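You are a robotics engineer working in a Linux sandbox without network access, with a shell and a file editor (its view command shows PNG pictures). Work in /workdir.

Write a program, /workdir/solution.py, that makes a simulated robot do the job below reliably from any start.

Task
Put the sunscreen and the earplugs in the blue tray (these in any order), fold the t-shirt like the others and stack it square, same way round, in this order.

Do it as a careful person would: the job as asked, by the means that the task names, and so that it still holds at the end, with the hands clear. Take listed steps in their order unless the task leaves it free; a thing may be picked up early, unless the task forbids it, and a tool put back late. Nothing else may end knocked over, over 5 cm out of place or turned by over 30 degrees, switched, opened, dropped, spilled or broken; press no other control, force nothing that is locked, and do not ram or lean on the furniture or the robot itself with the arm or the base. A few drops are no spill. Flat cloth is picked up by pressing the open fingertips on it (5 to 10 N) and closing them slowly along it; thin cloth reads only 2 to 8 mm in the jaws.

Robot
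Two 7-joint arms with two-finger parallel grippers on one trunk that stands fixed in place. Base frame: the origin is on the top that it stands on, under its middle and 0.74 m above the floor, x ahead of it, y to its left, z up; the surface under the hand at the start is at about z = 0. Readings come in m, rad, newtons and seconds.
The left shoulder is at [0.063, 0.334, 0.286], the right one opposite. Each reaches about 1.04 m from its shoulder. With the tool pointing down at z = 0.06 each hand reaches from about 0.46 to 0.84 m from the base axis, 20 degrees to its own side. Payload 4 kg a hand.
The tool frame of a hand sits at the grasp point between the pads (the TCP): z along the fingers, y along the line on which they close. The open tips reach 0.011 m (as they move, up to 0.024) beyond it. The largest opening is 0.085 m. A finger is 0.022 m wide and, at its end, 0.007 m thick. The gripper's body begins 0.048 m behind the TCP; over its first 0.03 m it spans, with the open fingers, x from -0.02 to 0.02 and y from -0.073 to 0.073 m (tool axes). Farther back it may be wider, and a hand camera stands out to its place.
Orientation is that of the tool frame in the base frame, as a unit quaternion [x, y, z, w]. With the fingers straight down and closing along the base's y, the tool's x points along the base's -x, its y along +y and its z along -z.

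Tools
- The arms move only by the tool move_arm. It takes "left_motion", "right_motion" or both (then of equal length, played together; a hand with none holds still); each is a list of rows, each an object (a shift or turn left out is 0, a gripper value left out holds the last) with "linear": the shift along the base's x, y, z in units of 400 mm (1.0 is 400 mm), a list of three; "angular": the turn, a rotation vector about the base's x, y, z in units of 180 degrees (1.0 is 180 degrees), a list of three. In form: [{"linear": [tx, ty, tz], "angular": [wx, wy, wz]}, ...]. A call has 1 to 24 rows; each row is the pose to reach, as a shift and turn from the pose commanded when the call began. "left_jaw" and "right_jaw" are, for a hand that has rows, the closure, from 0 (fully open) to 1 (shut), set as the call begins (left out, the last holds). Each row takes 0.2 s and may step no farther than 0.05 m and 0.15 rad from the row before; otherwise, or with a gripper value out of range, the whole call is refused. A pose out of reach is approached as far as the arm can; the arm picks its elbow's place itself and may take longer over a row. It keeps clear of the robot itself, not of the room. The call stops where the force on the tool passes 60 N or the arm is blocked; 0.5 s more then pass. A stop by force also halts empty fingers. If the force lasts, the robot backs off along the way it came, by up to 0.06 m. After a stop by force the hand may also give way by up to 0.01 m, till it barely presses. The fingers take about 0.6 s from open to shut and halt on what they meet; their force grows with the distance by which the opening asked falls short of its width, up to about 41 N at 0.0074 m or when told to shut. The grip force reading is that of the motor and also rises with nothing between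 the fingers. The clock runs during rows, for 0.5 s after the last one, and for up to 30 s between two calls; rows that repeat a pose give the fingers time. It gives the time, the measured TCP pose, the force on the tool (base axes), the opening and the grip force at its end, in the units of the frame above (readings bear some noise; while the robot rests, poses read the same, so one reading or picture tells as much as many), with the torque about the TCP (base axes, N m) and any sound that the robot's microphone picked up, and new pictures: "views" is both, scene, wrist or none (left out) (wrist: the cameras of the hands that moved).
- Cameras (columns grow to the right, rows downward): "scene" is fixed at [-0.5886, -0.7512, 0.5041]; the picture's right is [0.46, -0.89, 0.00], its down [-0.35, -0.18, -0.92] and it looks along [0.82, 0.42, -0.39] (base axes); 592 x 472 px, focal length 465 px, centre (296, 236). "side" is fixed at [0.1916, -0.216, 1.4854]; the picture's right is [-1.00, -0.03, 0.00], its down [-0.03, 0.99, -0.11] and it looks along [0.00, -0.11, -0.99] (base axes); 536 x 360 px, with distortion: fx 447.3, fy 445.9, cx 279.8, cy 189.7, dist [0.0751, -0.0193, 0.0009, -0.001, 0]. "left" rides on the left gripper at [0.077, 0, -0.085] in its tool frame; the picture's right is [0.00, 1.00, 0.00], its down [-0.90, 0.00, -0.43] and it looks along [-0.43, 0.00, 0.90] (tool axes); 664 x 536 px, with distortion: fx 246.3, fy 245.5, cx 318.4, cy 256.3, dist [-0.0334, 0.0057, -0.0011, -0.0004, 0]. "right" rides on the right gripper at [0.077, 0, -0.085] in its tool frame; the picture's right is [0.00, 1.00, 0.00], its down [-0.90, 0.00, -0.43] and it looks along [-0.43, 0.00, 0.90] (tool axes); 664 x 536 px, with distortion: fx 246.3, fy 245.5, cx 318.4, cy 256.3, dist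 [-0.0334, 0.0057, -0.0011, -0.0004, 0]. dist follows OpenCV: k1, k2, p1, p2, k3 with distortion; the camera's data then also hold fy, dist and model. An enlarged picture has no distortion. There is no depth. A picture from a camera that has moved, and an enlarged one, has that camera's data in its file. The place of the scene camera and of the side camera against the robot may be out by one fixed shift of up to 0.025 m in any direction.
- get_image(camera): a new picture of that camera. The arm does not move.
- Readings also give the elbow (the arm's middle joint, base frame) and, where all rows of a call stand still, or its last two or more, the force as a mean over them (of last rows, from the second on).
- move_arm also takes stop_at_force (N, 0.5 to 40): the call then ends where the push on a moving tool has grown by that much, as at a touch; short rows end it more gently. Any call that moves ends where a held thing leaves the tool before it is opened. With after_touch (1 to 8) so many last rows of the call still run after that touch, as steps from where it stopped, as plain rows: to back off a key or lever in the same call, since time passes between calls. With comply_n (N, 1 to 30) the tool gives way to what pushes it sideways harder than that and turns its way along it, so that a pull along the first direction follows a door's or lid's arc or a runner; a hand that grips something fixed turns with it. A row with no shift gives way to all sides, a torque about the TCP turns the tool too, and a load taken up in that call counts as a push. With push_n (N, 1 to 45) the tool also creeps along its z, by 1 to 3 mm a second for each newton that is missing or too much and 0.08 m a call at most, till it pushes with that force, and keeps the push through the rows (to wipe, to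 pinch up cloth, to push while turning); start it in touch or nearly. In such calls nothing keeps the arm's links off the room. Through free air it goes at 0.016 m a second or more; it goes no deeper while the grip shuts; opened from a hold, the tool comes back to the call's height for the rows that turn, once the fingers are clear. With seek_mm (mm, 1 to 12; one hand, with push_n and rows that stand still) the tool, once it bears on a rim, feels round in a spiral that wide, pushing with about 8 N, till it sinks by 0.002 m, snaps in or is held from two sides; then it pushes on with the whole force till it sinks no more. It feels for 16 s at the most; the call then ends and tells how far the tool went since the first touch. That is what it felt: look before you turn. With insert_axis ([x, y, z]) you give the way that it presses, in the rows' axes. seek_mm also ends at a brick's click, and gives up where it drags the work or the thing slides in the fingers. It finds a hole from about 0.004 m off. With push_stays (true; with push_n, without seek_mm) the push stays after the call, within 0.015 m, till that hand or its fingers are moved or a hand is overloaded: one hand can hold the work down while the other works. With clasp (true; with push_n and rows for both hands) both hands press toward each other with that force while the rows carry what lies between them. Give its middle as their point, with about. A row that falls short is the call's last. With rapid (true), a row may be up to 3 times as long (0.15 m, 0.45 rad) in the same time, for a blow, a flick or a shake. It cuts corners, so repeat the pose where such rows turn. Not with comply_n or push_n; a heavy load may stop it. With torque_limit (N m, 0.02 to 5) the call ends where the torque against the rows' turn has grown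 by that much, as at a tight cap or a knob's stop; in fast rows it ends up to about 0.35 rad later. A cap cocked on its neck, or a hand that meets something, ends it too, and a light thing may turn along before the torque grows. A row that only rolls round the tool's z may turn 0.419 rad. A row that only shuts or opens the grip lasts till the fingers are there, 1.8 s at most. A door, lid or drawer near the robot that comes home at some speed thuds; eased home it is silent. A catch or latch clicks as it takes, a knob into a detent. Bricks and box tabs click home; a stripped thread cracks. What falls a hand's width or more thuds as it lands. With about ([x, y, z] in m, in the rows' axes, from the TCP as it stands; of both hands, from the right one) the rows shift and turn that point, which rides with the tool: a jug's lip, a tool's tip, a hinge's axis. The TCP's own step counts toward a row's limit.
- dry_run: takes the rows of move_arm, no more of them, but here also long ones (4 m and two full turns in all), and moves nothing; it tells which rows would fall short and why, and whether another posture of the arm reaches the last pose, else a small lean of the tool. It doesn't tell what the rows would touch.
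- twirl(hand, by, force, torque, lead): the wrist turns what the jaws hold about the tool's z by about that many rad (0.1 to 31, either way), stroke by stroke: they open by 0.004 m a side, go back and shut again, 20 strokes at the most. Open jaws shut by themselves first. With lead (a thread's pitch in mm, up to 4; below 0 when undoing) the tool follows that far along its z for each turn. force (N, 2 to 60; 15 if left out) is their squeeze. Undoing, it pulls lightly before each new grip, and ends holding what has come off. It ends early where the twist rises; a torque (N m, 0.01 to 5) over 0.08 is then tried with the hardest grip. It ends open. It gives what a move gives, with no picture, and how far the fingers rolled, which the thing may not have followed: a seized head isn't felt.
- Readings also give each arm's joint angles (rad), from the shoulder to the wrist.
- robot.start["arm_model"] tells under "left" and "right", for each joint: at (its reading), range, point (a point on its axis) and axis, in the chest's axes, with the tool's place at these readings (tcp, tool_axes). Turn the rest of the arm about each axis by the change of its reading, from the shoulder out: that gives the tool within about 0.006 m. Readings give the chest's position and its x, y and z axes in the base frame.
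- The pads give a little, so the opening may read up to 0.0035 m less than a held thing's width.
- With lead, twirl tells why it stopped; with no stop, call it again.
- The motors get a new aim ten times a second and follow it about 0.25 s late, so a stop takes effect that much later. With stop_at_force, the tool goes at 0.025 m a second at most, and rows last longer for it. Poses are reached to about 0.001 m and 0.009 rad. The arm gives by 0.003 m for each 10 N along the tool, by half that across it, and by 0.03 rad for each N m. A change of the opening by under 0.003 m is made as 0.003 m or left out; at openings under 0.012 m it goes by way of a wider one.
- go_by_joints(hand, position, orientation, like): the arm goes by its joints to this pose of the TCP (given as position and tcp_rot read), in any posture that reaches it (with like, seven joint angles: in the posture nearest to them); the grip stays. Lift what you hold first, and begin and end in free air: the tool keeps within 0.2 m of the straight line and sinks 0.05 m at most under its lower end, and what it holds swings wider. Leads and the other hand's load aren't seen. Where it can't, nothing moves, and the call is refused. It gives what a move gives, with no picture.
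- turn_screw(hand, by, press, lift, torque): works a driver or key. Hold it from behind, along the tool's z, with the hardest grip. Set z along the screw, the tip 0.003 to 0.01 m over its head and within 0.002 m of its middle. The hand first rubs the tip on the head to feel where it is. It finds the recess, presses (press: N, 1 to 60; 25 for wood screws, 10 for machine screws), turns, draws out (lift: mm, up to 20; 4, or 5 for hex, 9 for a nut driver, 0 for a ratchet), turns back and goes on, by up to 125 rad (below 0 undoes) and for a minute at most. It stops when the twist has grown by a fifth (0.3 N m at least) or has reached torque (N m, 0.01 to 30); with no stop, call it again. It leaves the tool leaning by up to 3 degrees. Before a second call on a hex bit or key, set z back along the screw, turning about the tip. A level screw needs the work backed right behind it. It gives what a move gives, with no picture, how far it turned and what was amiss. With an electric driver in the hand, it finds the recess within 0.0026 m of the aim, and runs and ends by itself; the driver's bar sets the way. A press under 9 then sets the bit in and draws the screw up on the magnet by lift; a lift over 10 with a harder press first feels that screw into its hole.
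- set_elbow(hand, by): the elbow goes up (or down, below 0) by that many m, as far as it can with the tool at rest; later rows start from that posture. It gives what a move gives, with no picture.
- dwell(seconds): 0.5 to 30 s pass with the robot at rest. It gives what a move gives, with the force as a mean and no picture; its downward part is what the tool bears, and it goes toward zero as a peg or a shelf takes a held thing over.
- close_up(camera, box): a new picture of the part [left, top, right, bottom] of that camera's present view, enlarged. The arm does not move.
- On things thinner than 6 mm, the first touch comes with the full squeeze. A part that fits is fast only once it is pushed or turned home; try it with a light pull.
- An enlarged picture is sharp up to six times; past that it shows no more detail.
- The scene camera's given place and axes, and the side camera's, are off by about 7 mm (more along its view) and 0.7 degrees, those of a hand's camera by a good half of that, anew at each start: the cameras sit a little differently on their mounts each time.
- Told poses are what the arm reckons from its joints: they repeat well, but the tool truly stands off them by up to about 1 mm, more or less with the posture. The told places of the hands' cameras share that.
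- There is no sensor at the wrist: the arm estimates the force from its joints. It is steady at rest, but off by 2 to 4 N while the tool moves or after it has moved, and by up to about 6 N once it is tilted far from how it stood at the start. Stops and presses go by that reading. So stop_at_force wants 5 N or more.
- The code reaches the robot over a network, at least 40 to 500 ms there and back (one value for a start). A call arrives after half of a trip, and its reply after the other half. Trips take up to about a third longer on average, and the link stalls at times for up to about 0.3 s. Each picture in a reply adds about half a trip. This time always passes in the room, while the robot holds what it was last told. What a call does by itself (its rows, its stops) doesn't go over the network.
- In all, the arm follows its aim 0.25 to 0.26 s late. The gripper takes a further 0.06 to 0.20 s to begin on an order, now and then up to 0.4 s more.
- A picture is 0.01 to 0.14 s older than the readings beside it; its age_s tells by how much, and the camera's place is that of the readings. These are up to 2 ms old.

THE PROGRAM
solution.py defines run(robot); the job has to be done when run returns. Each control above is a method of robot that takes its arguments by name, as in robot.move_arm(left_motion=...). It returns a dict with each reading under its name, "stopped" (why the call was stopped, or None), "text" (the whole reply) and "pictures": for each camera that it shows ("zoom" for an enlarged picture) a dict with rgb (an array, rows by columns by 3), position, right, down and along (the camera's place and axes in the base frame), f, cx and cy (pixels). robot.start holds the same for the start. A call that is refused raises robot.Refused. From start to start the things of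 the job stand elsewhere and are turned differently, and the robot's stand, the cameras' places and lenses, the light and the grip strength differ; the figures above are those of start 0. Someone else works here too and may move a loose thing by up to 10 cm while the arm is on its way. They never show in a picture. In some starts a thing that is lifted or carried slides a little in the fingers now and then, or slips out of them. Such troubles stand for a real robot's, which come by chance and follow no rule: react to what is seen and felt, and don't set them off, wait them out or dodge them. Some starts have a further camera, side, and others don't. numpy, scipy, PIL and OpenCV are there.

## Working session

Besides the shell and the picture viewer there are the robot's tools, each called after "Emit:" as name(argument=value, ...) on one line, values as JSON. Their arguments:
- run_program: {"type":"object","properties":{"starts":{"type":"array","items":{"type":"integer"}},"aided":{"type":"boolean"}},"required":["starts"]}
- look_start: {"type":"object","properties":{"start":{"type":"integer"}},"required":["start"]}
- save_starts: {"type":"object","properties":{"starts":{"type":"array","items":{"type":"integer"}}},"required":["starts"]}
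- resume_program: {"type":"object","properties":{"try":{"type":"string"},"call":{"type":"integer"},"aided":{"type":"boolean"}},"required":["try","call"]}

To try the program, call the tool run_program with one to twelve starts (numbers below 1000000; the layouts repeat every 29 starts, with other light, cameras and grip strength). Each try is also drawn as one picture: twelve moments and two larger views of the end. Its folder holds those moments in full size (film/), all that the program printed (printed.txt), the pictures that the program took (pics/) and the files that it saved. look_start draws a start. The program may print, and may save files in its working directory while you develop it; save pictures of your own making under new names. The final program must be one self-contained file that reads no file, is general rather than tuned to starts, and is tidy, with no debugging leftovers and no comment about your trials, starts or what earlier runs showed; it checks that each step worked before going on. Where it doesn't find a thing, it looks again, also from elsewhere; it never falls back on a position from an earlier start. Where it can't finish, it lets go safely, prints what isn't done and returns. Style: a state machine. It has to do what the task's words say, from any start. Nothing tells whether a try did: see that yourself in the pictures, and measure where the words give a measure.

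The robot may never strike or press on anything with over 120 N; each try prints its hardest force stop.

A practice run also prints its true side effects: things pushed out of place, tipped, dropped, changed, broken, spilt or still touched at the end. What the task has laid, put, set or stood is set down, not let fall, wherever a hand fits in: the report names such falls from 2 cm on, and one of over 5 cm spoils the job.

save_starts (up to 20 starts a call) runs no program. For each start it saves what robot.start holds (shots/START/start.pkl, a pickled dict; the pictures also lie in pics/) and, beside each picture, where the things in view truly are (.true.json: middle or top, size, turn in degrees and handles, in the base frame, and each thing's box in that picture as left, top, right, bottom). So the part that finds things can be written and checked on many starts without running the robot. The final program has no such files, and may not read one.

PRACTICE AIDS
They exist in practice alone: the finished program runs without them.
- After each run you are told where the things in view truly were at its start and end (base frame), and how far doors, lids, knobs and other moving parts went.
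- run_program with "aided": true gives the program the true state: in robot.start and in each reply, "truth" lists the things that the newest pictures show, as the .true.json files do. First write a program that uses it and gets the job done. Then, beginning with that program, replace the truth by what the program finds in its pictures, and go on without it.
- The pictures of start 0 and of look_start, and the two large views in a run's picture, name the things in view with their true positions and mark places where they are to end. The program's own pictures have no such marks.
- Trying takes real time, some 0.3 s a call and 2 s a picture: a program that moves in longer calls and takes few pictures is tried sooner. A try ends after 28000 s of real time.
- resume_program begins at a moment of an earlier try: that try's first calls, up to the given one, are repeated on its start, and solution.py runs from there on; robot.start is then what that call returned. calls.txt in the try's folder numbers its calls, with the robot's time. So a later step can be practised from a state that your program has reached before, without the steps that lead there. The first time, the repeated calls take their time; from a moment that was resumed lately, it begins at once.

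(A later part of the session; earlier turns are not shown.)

View /workdir/dev/m_side_a.png

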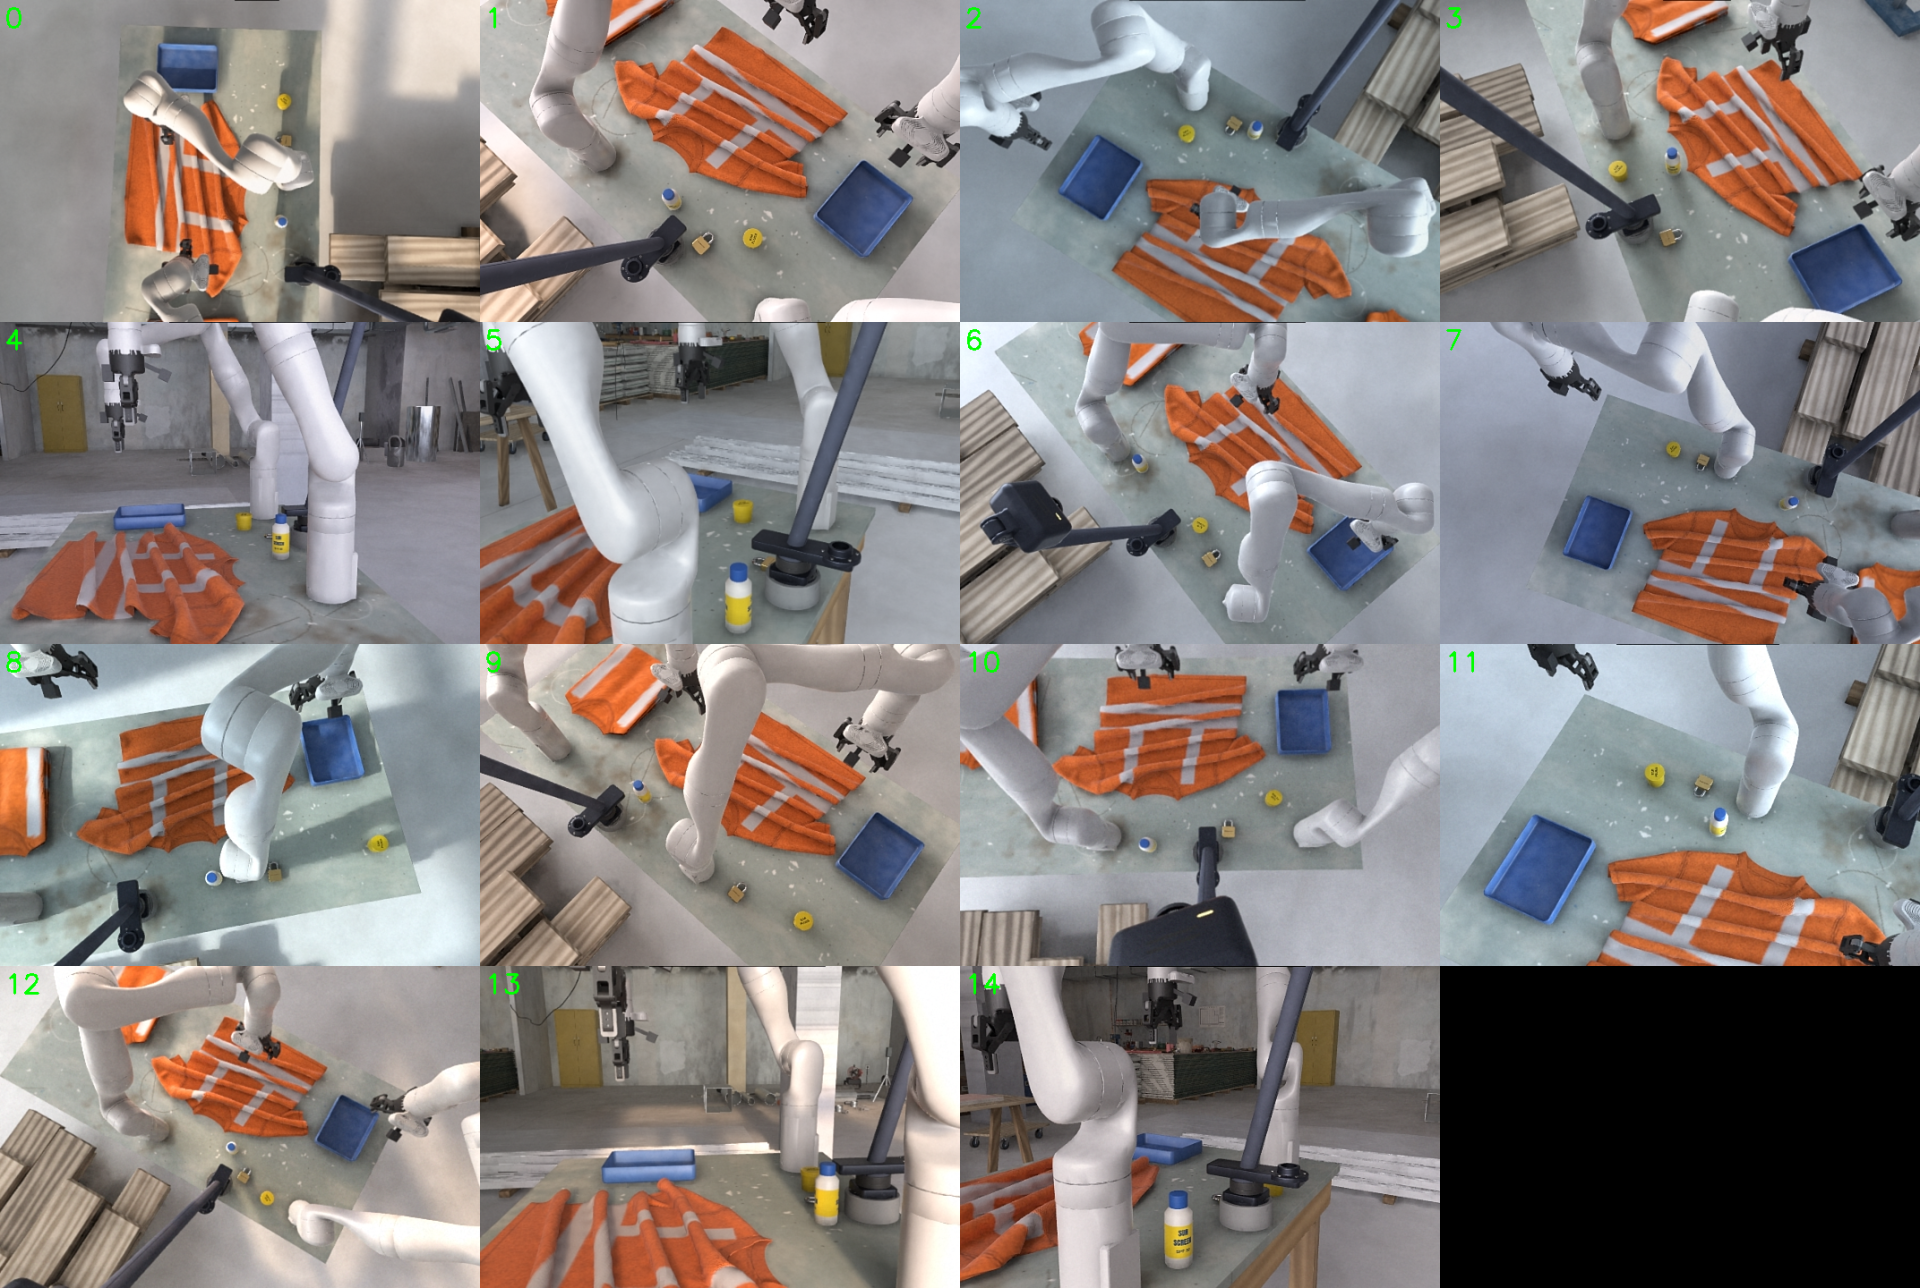

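View /workdir/dev/m_scene_a.png

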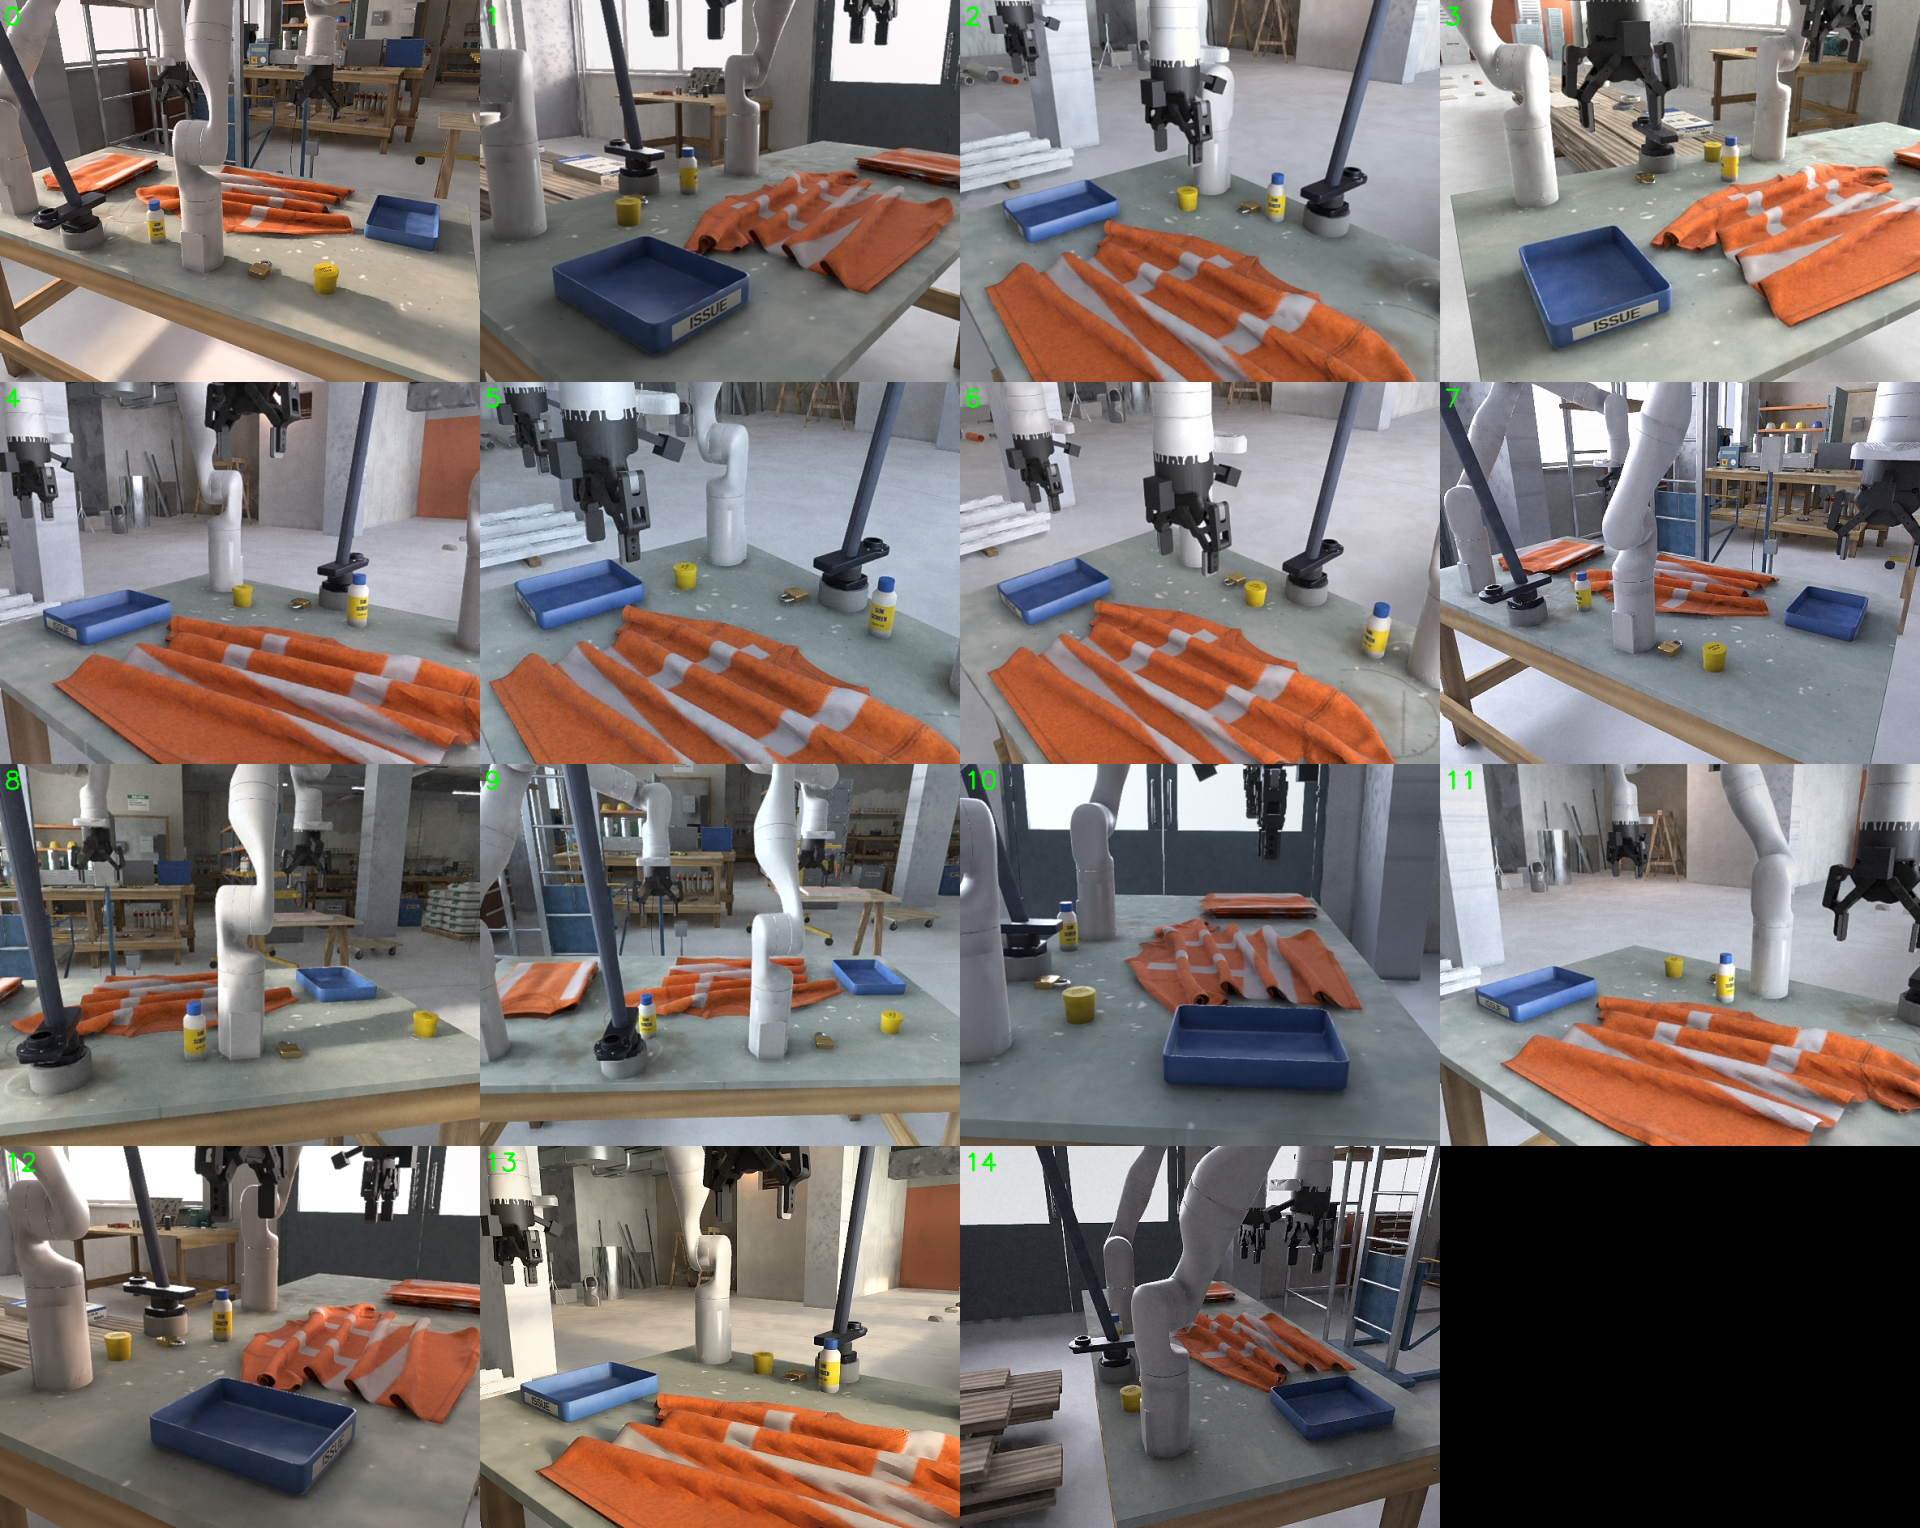

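View /workdir/dev/m_left_a.png

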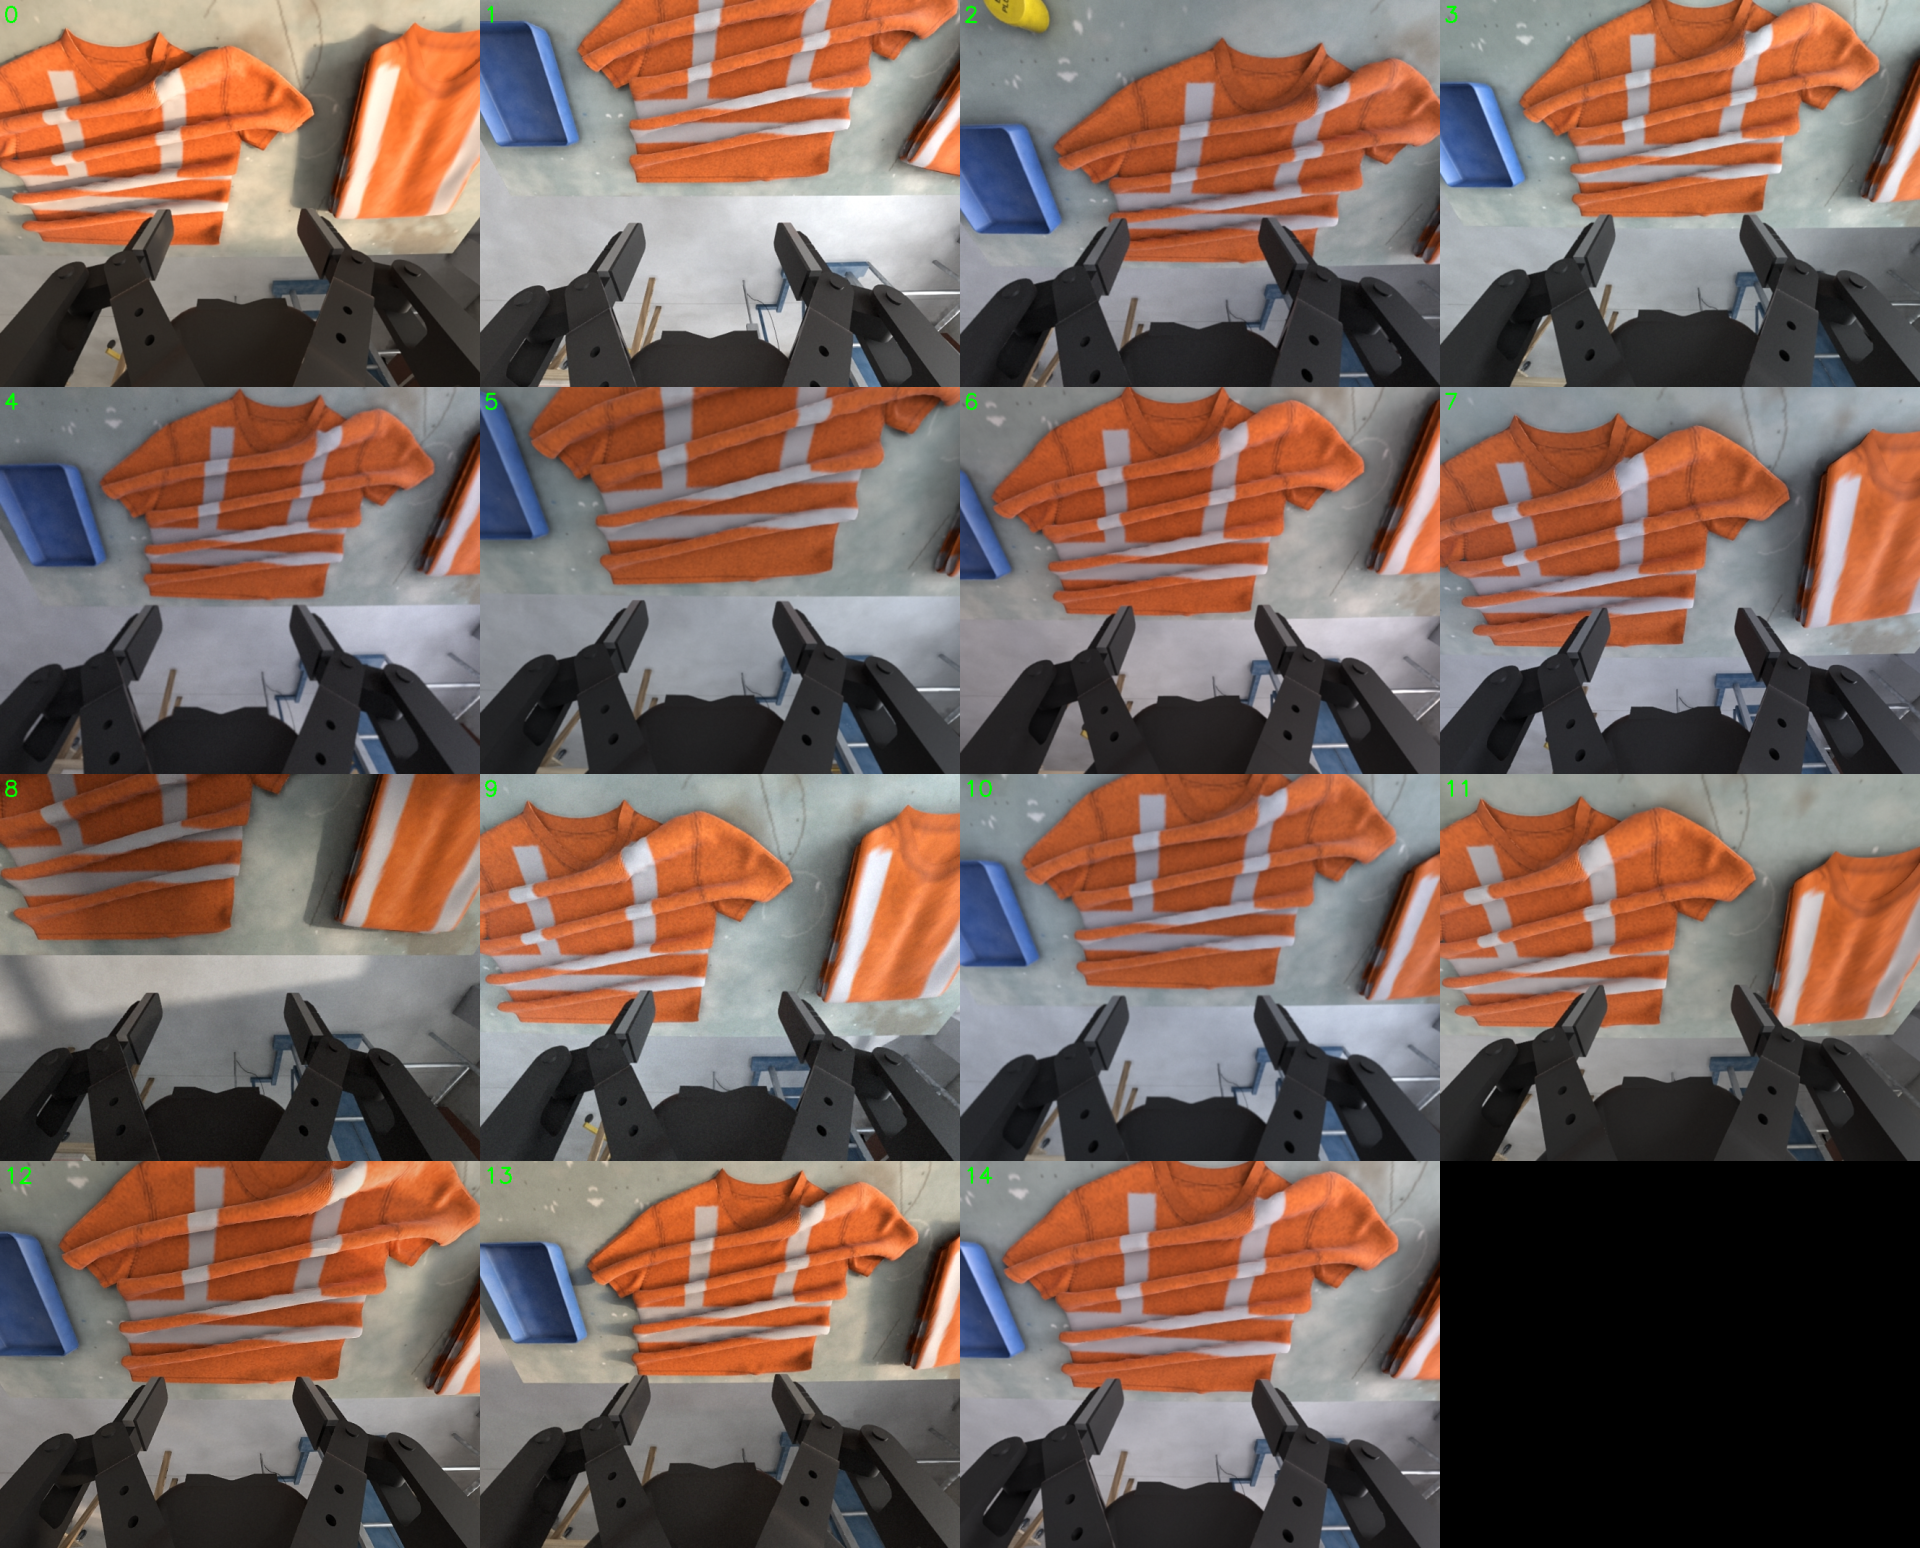

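Emit:
look_start(start=9)

```text
t: 0.0
left_position: [0.3734, -0.0449, 0.2594]
left_tcp_rot: [0.0, 1.0, 0.0, 0.0]
left_contact_force: [0.0, 0.0, 0.0]
left_moment: [0.0, 0.0, 0.0]
left_opening: 0.0851
left_gripper_force: 0.0
left_joint angles: [0.67, 0.489, -0.325, 1.398, 0.157, 1.279, 2.138]
left_elbow: [0.217, 0.213, 0.6583]
right_position: [0.4745, -0.5113, 0.3279]
right_tcp_rot: [0.002, 1.0, 0.0, 0.0]
right_contact_force: [0.0, 0.0, 0.0]
right_moment: [0.0, 0.0, 0.0]
right_opening: 0.0851
right_gripper_force: 0.1
right_joint angles: [0.103, 0.4, 0.794, 1.391, -0.283, 1.468, -2.464]
right_elbow: [0.2281, -0.32, 0.6721]
chest position: [-0.0, 0.0, 0.2858]
chest axes: [[1.0, 0.0, 0.0], [0.0, 1.0, 0.0], [0.0, 0.0, 1.0]]
pictures: runs/003_start9/pics/000_scene.png, runs/003_start9/pics/000_right.png, runs/003_start9/pics/000_left.png, runs/003_start9/pics/000_side.png
```

View /workdir/runs/003_start9/pics/000_side.png

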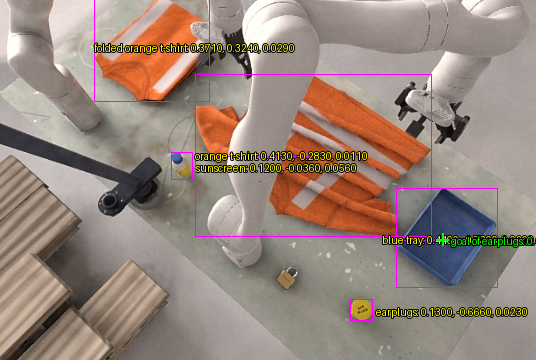

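```bash
cd /workdir; ls runs runs/*; python3 -c "
import pickle
for i in range(29):
    s=pickle.load(open(f'shots/{i}/start.pkl','rb'))
    for c in ['left','right']:
        p=s['pictures'][c]; 
        import numpy as np
        print(i,c,p['rgb'].shape,p['f'],p['cx'],p['cy'],np.round(p['position']-np.array(s[c+'_position']),4),p['along'],s[c+'_tcp_rot'], s['arm_model'][c]['point'][0])
"
```

```text
runs:
003_start9

runs/003_start9:
pics
0 left (536, 664, 3) 246.3 318.4 256.3 [-0.0762  0.0002  0.0852] [ 0.4314  0.     -0.9022] [0.0, 1.0, 0.0, 0.0] [0.06, 0.33, -0.1283]
0 right (536, 664, 3) 246.3 318.4 256.3 [-0.0762 -0.0012  0.0849] [ 4.315e-01  8.000e-04 -9.022e-01] [0.0, 1.0, 0.0, 0.0] [0.06, -0.33, -0.1283]
1 left (536, 664, 3) 246.3 318.4 256.3 [-0.0764 -0.0005  0.0851] [ 4.302e-01 -5.000e-04 -9.027e-01] [-0.001, 1.0, 0.0, 0.0] [0.06, 0.33, -0.1283]
1 right (536, 664, 3) 246.3 318.4 256.3 [-0.0777 -0.0006  0.0846] [ 0.4307 -0.0017 -0.9025] [0.0, 1.0, -0.001, 0.0] [0.06, -0.33, -0.1283]
2 left (536, 664, 3) 246.3 318.4 256.3 [-0.0782  0.      0.0849] [ 0.4292  0.0025 -0.9032] [-0.001, 1.0, 0.001, 0.0] [0.06, 0.33, -0.1283]
2 right (536, 664, 3) 246.3 318.4 256.3 [-0.0765  0.0018  0.0851] [ 4.296e-01 -3.000e-04 -9.031e-01] [0.0, 1.0, -0.001, 0.0] [0.06, -0.33, -0.1283]
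3 left (536, 664, 3) 246.3 318.4 256.3 [-0.0758 -0.0001  0.0849] [ 0.4293  0.0028 -0.9032] [0.0, 1.0, 0.001, -0.001] [0.06, 0.33, -0.1283]
3 right (536, 664, 3) 246.3 318.4 256.3 [-0.0772 -0.001   0.0845] [ 0.4305  0.0022 -0.9026] [0.0, 1.0, 0.0, 0.0] [0.06, -0.33, -0.1283]
4 left (536, 664, 3) 246.3 318.4 256.3 [-0.0779  0.0004  0.0848] [ 0.4302 -0.0016 -0.9027] [0.0, 1.0, 0.0, 0.0] [0.06, 0.33, -0.1283]
4 right (536, 664, 3) 246.3 318.4 256.3 [-0.0762  0.0015  0.0847] [ 0.4304 -0.002  -0.9027] [0.0, 1.0, 0.0, 0.0] [0.06, -0.33, -0.1283]
5 left (536, 664, 3) 246.3 318.4 256.3 [-0.0779  0.0004  0.0848] [ 4.309e-01  2.000e-04 -9.024e-01] [-0.001, 1.0, 0.0, 0.001] [0.06, 0.33, -0.1283]
5 right (536, 664, 3) 246.3 318.4 256.3 [-0.0764  0.0011  0.0847] [ 0.4305  0.0013 -0.9026] [0.0, 1.0, 0.001, 0.0] [0.06, -0.33, -0.1283]
6 left (536, 664, 3) 246.3 318.4 256.3 [-0.077  -0.0014  0.0849] [ 0.429   0.0015 -0.9034] [-0.001, 1.0, 0.0, -0.001] [0.06, 0.33, -0.1283]
6 right (536, 664, 3) 246.3 318.4 256.3 [-0.078   0.0004  0.0848] [ 4.307e-01  5.000e-04 -9.025e-01] [-0.001, 1.0, 0.0, 0.0] [0.06, -0.33, -0.1283]
7 left (536, 664, 3) 246.3 318.4 256.3 [-0.0758 -0.0007  0.085 ] [ 4.329e-01  2.000e-04 -9.014e-01] [0.0, 1.0, 0.0, 0.0] [0.06, 0.33, -0.1283]
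7 right (536, 664, 3) 246.3 318.4 256.3 [-0.0778 -0.0012  0.0848] [ 0.4322  0.     -0.9018] [0.0, 1.0, 0.0, 0.0] [0.06, -0.33, -0.1283]
8 left (536, 664, 3) 246.3 318.4 256.3 [-0.0778  0.0006  0.0848] [ 0.4305 -0.001  -0.9027] [0.0, 1.0, 0.0, 0.0] [0.06, 0.33, -0.1283]
8 right (536, 664, 3) 246.3 318.4 256.3 [-0.0768  0.0015  0.0847] [ 4.316e-01  2.000e-04 -9.020e-01] [-0.001, 1.0, 0.0, 0.001] [0.06, -0.33, -0.1283]
9 left (536, 664, 3) 246.3 318.4 256.3 [-0.0759  0.0002  0.0848] [ 4.301e-01  3.000e-04 -9.027e-01] [0.0, 1.0, 0.0, 0.0] [0.06, 0.33, -0.1283]
9 right (536, 664, 3) 246.3 318.4 256.3 [-0.0765 -0.001   0.0849] [ 0.4305 -0.0018 -0.9026] [0.002, 1.0, 0.0, 0.0] [0.06, -0.33, -0.1283]
10 left (536, 664, 3) 246.3 318.4 256.3 [-0.0777 -0.0001  0.0848] [ 0.4299  0.0019 -0.9029] [-0.001, 1.0, 0.0, 0.0] [0.06, 0.33, -0.1283]
10 right (536, 664, 3) 246.3 318.4 256.3 [-0.0772  0.0011  0.0847] [ 0.4304  0.0018 -0.9026] [-0.001, 1.0, 0.0, 0.001] [0.06, -0.33, -0.1283]
11 left (536, 664, 3) 246.3 318.4 256.3 [-0.0778 -0.0001  0.0848] [ 4.296e-01 -8.000e-04 -9.030e-01] [0.0, 1.0, 0.0, 0.0] [0.06, 0.33, -0.1283]
11 right (536, 664, 3) 246.3 318.4 256.3 [-0.0772  0.0013  0.0848] [ 4.290e-01  2.000e-04 -9.033e-01] [0.0, 1.0, 0.0, 0.0] [0.06, -0.33, -0.1283]
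12 left (536, 664, 3) 246.3 318.4 256.3 [-0.0758  0.0002  0.0848] [ 0.4304 -0.0014 -0.9027] [0.0, 1.0, 0.0, -0.001] [0.06, 0.33, -0.1283]
12 right (536, 664, 3) 246.3 318.4 256.3 [-0.0763 -0.001   0.0845] [ 0.4306 -0.0014 -0.9025] [0.001, 1.0, 0.0, 0.0] [0.06, -0.33, -0.1283]
13 left (536, 664, 3) 246.3 318.4 256.3 [-0.0778 -0.0001  0.0847] [ 0.4315  0.001  -0.9021] [-0.001, 1.0, 0.0, 0.0] [0.06, 0.33, -0.1283]
13 right (536, 664, 3) 246.3 318.4 256.3 [-0.0773  0.001   0.0848] [ 0.4313  0.001  -0.9022] [0.0, 1.0, 0.0, 0.0] [0.06, -0.33, -0.1283]
14 left (536, 664, 3) 246.3 318.4 256.3 [-0.077 -0.001  0.085] [ 4.301e-01  5.000e-04 -9.028e-01] [0.003, 1.0, 0.002, 0.0] [0.06, 0.33, -0.1283]
14 right (536, 664, 3) 246.3 318.4 256.3 [-0.0781  0.      0.0844] [ 0.4292 -0.0013 -0.9032] [0.0, 1.0, -0.001, -0.001] [0.06, -0.33, -0.1283]
15 left (536, 664, 3) 246.3 318.4 256.3 [-0.0762  0.0005  0.0848] [ 0.4295  0.0013 -0.903 ] [-0.001, 1.0, 0.0, 0.0] [0.06, 0.33, -0.1283]
15 right (536, 664, 3) 246.3 318.4 256.3 [-0.0765 -0.0007  0.0844] [ 4.336e-01  7.000e-04 -9.011e-01] [0.0, 1.0, 0.0, 0.002] [0.06, -0.33, -0.1283]
16 left (536, 664, 3) 246.3 318.4 256.3 [-0.077   0.0008  0.0848] [ 4.298e-01 -9.000e-04 -9.029e-01] [0.0, 1.0, 0.0, 0.0] [0.06, 0.33, -0.1283]
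16 right (536, 664, 3) 246.3 318.4 256.3 [-0.0755  0.0002  0.0846] [ 4.306e-01  8.000e-04 -9.026e-01] [0.001, 1.0, 0.001, 0.001] [0.06, -0.33, -0.1283]
17 left (536, 664, 3) 246.3 318.4 256.3 [-0.0774  0.      0.0848] [ 4.287e-01  7.000e-04 -9.035e-01] [0.0, 1.0, 0.0, -0.001] [0.06, 0.33, -0.1283]
17 right (536, 664, 3) 246.3 318.4 256.3 [-0.0771  0.0011  0.0844] [ 4.295e-01  7.000e-04 -9.030e-01] [0.0, 1.0, 0.0, 0.0] [0.06, -0.33, -0.1283]
18 left (536, 664, 3) 246.3 318.4 256.3 [-0.0765 -0.0007  0.0848] [ 0.4314 -0.0016 -0.9022] [-0.001, 1.0, 0.0, 0.001] [0.06, 0.33, -0.1283]
18 right (536, 664, 3) 246.3 318.4 256.3 [-0.0778 -0.0008  0.0847] [ 0.4315 -0.0014 -0.9021] [0.0, 1.0, 0.0, 0.0] [0.06, -0.33, -0.1283]
19 left (536, 664, 3) 246.3 318.4 256.3 [-0.0759  0.0003  0.0849] [ 4.303e-01 -1.000e-04 -9.026e-01] [0.0, 1.0, -0.001, 0.001] [0.06, 0.33, -0.1283]
19 right (536, 664, 3) 246.3 318.4 256.3 [-0.0766 -0.0011  0.0845] [ 0.4295 -0.001  -0.9031] [0.0, 1.0, -0.001, 0.0] [0.06, -0.33, -0.1283]
20 left (536, 664, 3) 246.3 318.4 256.3 [-0.0764  0.0008  0.0848] [ 4.290e-01  4.000e-04 -9.033e-01] [0.0, 1.0, 0.0, 0.0] [0.06, 0.33, -0.1283]
20 right (536, 664, 3) 246.3 318.4 256.3 [-0.0757 -0.0003  0.0847] [ 4.312e-01 -6.000e-04 -9.023e-01] [-0.001, 1.0, -0.001, 0.001] [0.06, -0.33, -0.1283]
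21 left (536, 664, 3) 246.3 318.4 256.3 [-0.0767 -0.001   0.0849] [ 0.4297 -0.0014 -0.903 ] [-0.001, 1.0, -0.001, 0.0] [0.06, 0.33, -0.1283]
21 right (536, 664, 3) 246.3 318.4 256.3 [-0.0783 -0.0009  0.0846] [ 0.4304  0.001  -0.9027] [-0.003, 1.0, -0.001, 0.001] [0.06, -0.33, -0.1283]
22 left (536, 664, 3) 246.3 318.4 256.3 [-0.0763  0.0007  0.0848] [ 4.311e-01  8.000e-04 -9.023e-01] [0.0, 1.0, 0.0, 0.0] [0.06, 0.33, -0.1283]
22 right (536, 664, 3) 246.3 318.4 256.3 [-0.0759 -0.001   0.0845] [ 4.324e-01  6.000e-04 -9.017e-01] [0.001, 1.0, 0.0, 0.001] [0.06, -0.33, -0.1283]
23 left (536, 664, 3) 246.3 318.4 256.3 [-0.0766 -0.0011  0.0849] [ 4.295e-01 -3.000e-04 -9.031e-01] [-0.001, 1.0, -0.001, -0.001] [0.06, 0.33, -0.1283]
23 right (536, 664, 3) 246.3 318.4 256.3 [-0.078  -0.0008  0.0849] [ 4.310e-01  1.000e-04 -9.024e-01] [0.0, 1.0, 0.0, 0.0] [0.06, -0.33, -0.1283]
24 left (536, 664, 3) 246.3 318.4 256.3 [-0.0775 -0.0013  0.0846] [ 4.315e-01 -4.000e-04 -9.022e-01] [-0.001, 1.0, 0.0, 0.0] [0.06, 0.33, -0.1283]
24 right (536, 664, 3) 246.3 318.4 256.3 [-0.0785  0.0006  0.0845] [ 0.4328 -0.0014 -0.9015] [-0.001, 1.0, -0.001, 0.001] [0.06, -0.33, -0.1283]
25 left (536, 664, 3) 246.3 318.4 256.3 [-0.0762  0.0002  0.0849] [ 4.304e-01  2.000e-04 -9.027e-01] [-0.001, 1.0, 0.0, 0.0] [0.06, 0.33, -0.1283]
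25 right (536, 664, 3) 246.3 318.4 256.3 [-0.076  -0.0012  0.0845] [ 0.4305  0.0017 -0.9026] [0.0, 1.0, 0.001, 0.0] [0.06, -0.33, -0.1283]
26 left (536, 664, 3) 246.3 318.4 256.3 [-0.0766 -0.0008  0.0849] [ 0.4311  0.0017 -0.9023] [-0.001, 1.0, 0.0, 0.0] [0.06, 0.33, -0.1283]
26 right (536, 664, 3) 246.3 318.4 256.3 [-0.0777 -0.0006  0.0847] [ 0.4308  0.0014 -0.9025] [0.0, 1.0, 0.0, 0.0] [0.06, -0.33, -0.1283]
27 left (536, 664, 3) 246.3 318.4 256.3 [-0.0776  0.0001  0.085 ] [ 4.303e-01 -1.000e-04 -9.027e-01] [0.0, 1.0, 0.0, -0.001] [0.06, 0.33, -0.1283]
27 right (536, 664, 3) 246.3 318.4 256.3 [-0.0769  0.0015  0.0844] [ 4.337e-01  3.000e-04 -9.011e-01] [0.002, 1.0, 0.001, 0.002] [0.06, -0.33, -0.1283]
28 left (536, 664, 3) 246.3 318.4 256.3 [-0.0764  0.0009  0.0847] [ 4.328e-01 -5.000e-04 -9.015e-01] [0.0, 1.0, 0.0, 0.001] [0.06, 0.33, -0.1283]
28 right (536, 664, 3) 246.3 318.4 256.3 [-0.0757 -0.0006  0.0848] [ 4.321e-01 -3.000e-04 -9.018e-01] [0.0, 1.0, 0.0, 0.0] [0.06, -0.33, -0.1283]
```

```bash
cd /workdir; cat > dev/cam.py <<'E'
import numpy as np, cv2, json, pickle
def project(pic, P):
    P=np.asarray(P,float)
    d=P-np.asarray(pic['position'])
    z=d@np.asarray(pic['along']); zz=np.where(z>1e-3,z,1e-3)
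    x=d@np.asarray(pic['right'])/zz; y=d@np.asarray(pic['down'])/zz
    r2=x*x+y*y
    ok=(z>1e-3)&(r2<4.0)
    if pic.get('dist') is not None:
        k1,k2,p1,p2,k3=pic['dist']
        g=1+k1*r2+k2*r2*r2+k3*r2**3
        x,y=x*g+2*p1*x*y+p2*(r2+2*x*x), y*g+p1*(r2+2*y*y)+2*p2*x*y
    u=pic['f']*x+pic['cx']; v=pic.get('fy',pic['f'])*y+pic['cy']
    return np.where(ok,u,-1e3),np.where(ok,v,-1e3)
def ortho(pic,x0,x1,y0,y1,res=0.001,z=0.0,grid=True):
    # rows: x from x1 (top) to x0 ; cols: y from y1 (left) to y0
    xs=np.arange(x1,x0,-res); ys=np.arange(y1,y0,-res)
    X,Y=np.meshgrid(xs,ys,indexing='ij')
    u,v=project(pic,np.stack([X,Y,np.full_like(X,z)],-1))
    im=cv2.remap(np.ascontiguousarray(pic['rgb'][:,:,::-1]),u.astype(np.float32),v.astype(np.float32),cv2.INTER_LINEAR)
    if grid: drawgrid(im,x0,x1,y0,y1,res)
    return im
def drawgrid(im,x0,x1,y0,y1,res):
    for x in np.arange(np.ceil(x0*10)/10,x1,0.1):
        for y in np.arange(np.ceil(y0*10)/10,y1,0.1):
            cv2.drawMarker(im,(int(round((y1-y)/res)),int(round((x1-x)/res))),(0,255,0),cv2.MARKER_CROSS,7,1)
        cv2.putText(im,'%.1f'%x,(0,int((x1-x)/res)+4),0,0.4,(255,255,0),1)
    for y in np.arange(np.ceil(y0*10)/10,y1,0.1):
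        cv2.putText(im,'%.1f'%y,(int((y1-y)/res)-12,12),0,0.4,(255,255,0),1)
def start(i): return pickle.load(open(f'/workdir/shots/{i}/start.pkl','rb'))
def truth(i):
    import glob
    d={}
    for f in glob.glob(f'/workdir/shots/{i}/pics/*.true.json'):
        for t in json.load(open(f))['things']:
            if 'centre' in t: d[t['name']]=t
    return d
def loadpic(path):
    p=json.load(open(path[:-4]+'.json')); p['rgb']=cv2.imread(path)[:,:,::-1].copy(); return p
E
cd dev; python3 -c "
from cam import *
s=start(0)
a=ortho(s['pictures']['left'],0.1,0.75,-0.9,0.7,0.001,0.003)
b=ortho(s['pictures']['right'],0.1,0.75,-0.9,0.7,0.001,0.003)
cv2.imwrite('o.png',np.vstack([a,b]))
print(truth(0))
"
```

```text
{'sunscreen': {'name': 'sunscreen', 'centre': [0.085, -0.174, 0.056], 'size': [0.042, 0.042, 0.112], 'yaw': 50.0, 'tilt': 0, 'foot_top_z': [0.0, 0.112]}, 'earplugs': {'name': 'earplugs', 'centre': [0.081, -0.612, 0.023], 'size': [0.051, 0.051, 0.046], 'yaw': 139.0, 'tilt': 0, 'foot_top_z': [0.0, 0.046]}, 'orange t-shirt': {'name': 'orange t-shirt', 'centre': [0.414, -0.278, 0.011], 'corners': [[0.301, 0.089, 0.009], [0.337, -0.611, 0.002], [0.64, -0.563, 0.002], [0.625, -0.079, 0.026]], 'top_z': 0.04, 'own_corners': [[0.64, -0.563, 0.002], [0.62, -0.086, 0.001], [0.301, 0.089, 0.009], [0.329, -0.6, 0.001]], 'lies_open': 0.65, 'neck': [0.217, -0.243, 0.002], 'box': [-36, 36, 434, 340]}, 'blue tray': {'name': 'blue tray', 'centre': [0.44, -0.73, 0.02], 'size': [0.17, 0.22, 0.04], 'yaw': 90.0, 'tilt': 0, 'foot_top_z': [0.0, 0.04], 'box': [-36, 255, -10, 307]}, 'folded orange t-shirt': {'name': 'folded orange t-shirt', 'centre': [0.365, 0.308, 0.029], 'size': [0.286, 0.372, 0.02], 'yaw': 92.0, 'tilt': 0, 'foot_top_z': [0.02, 0.039], 'box': [457, 29, 671, 304]}}
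```

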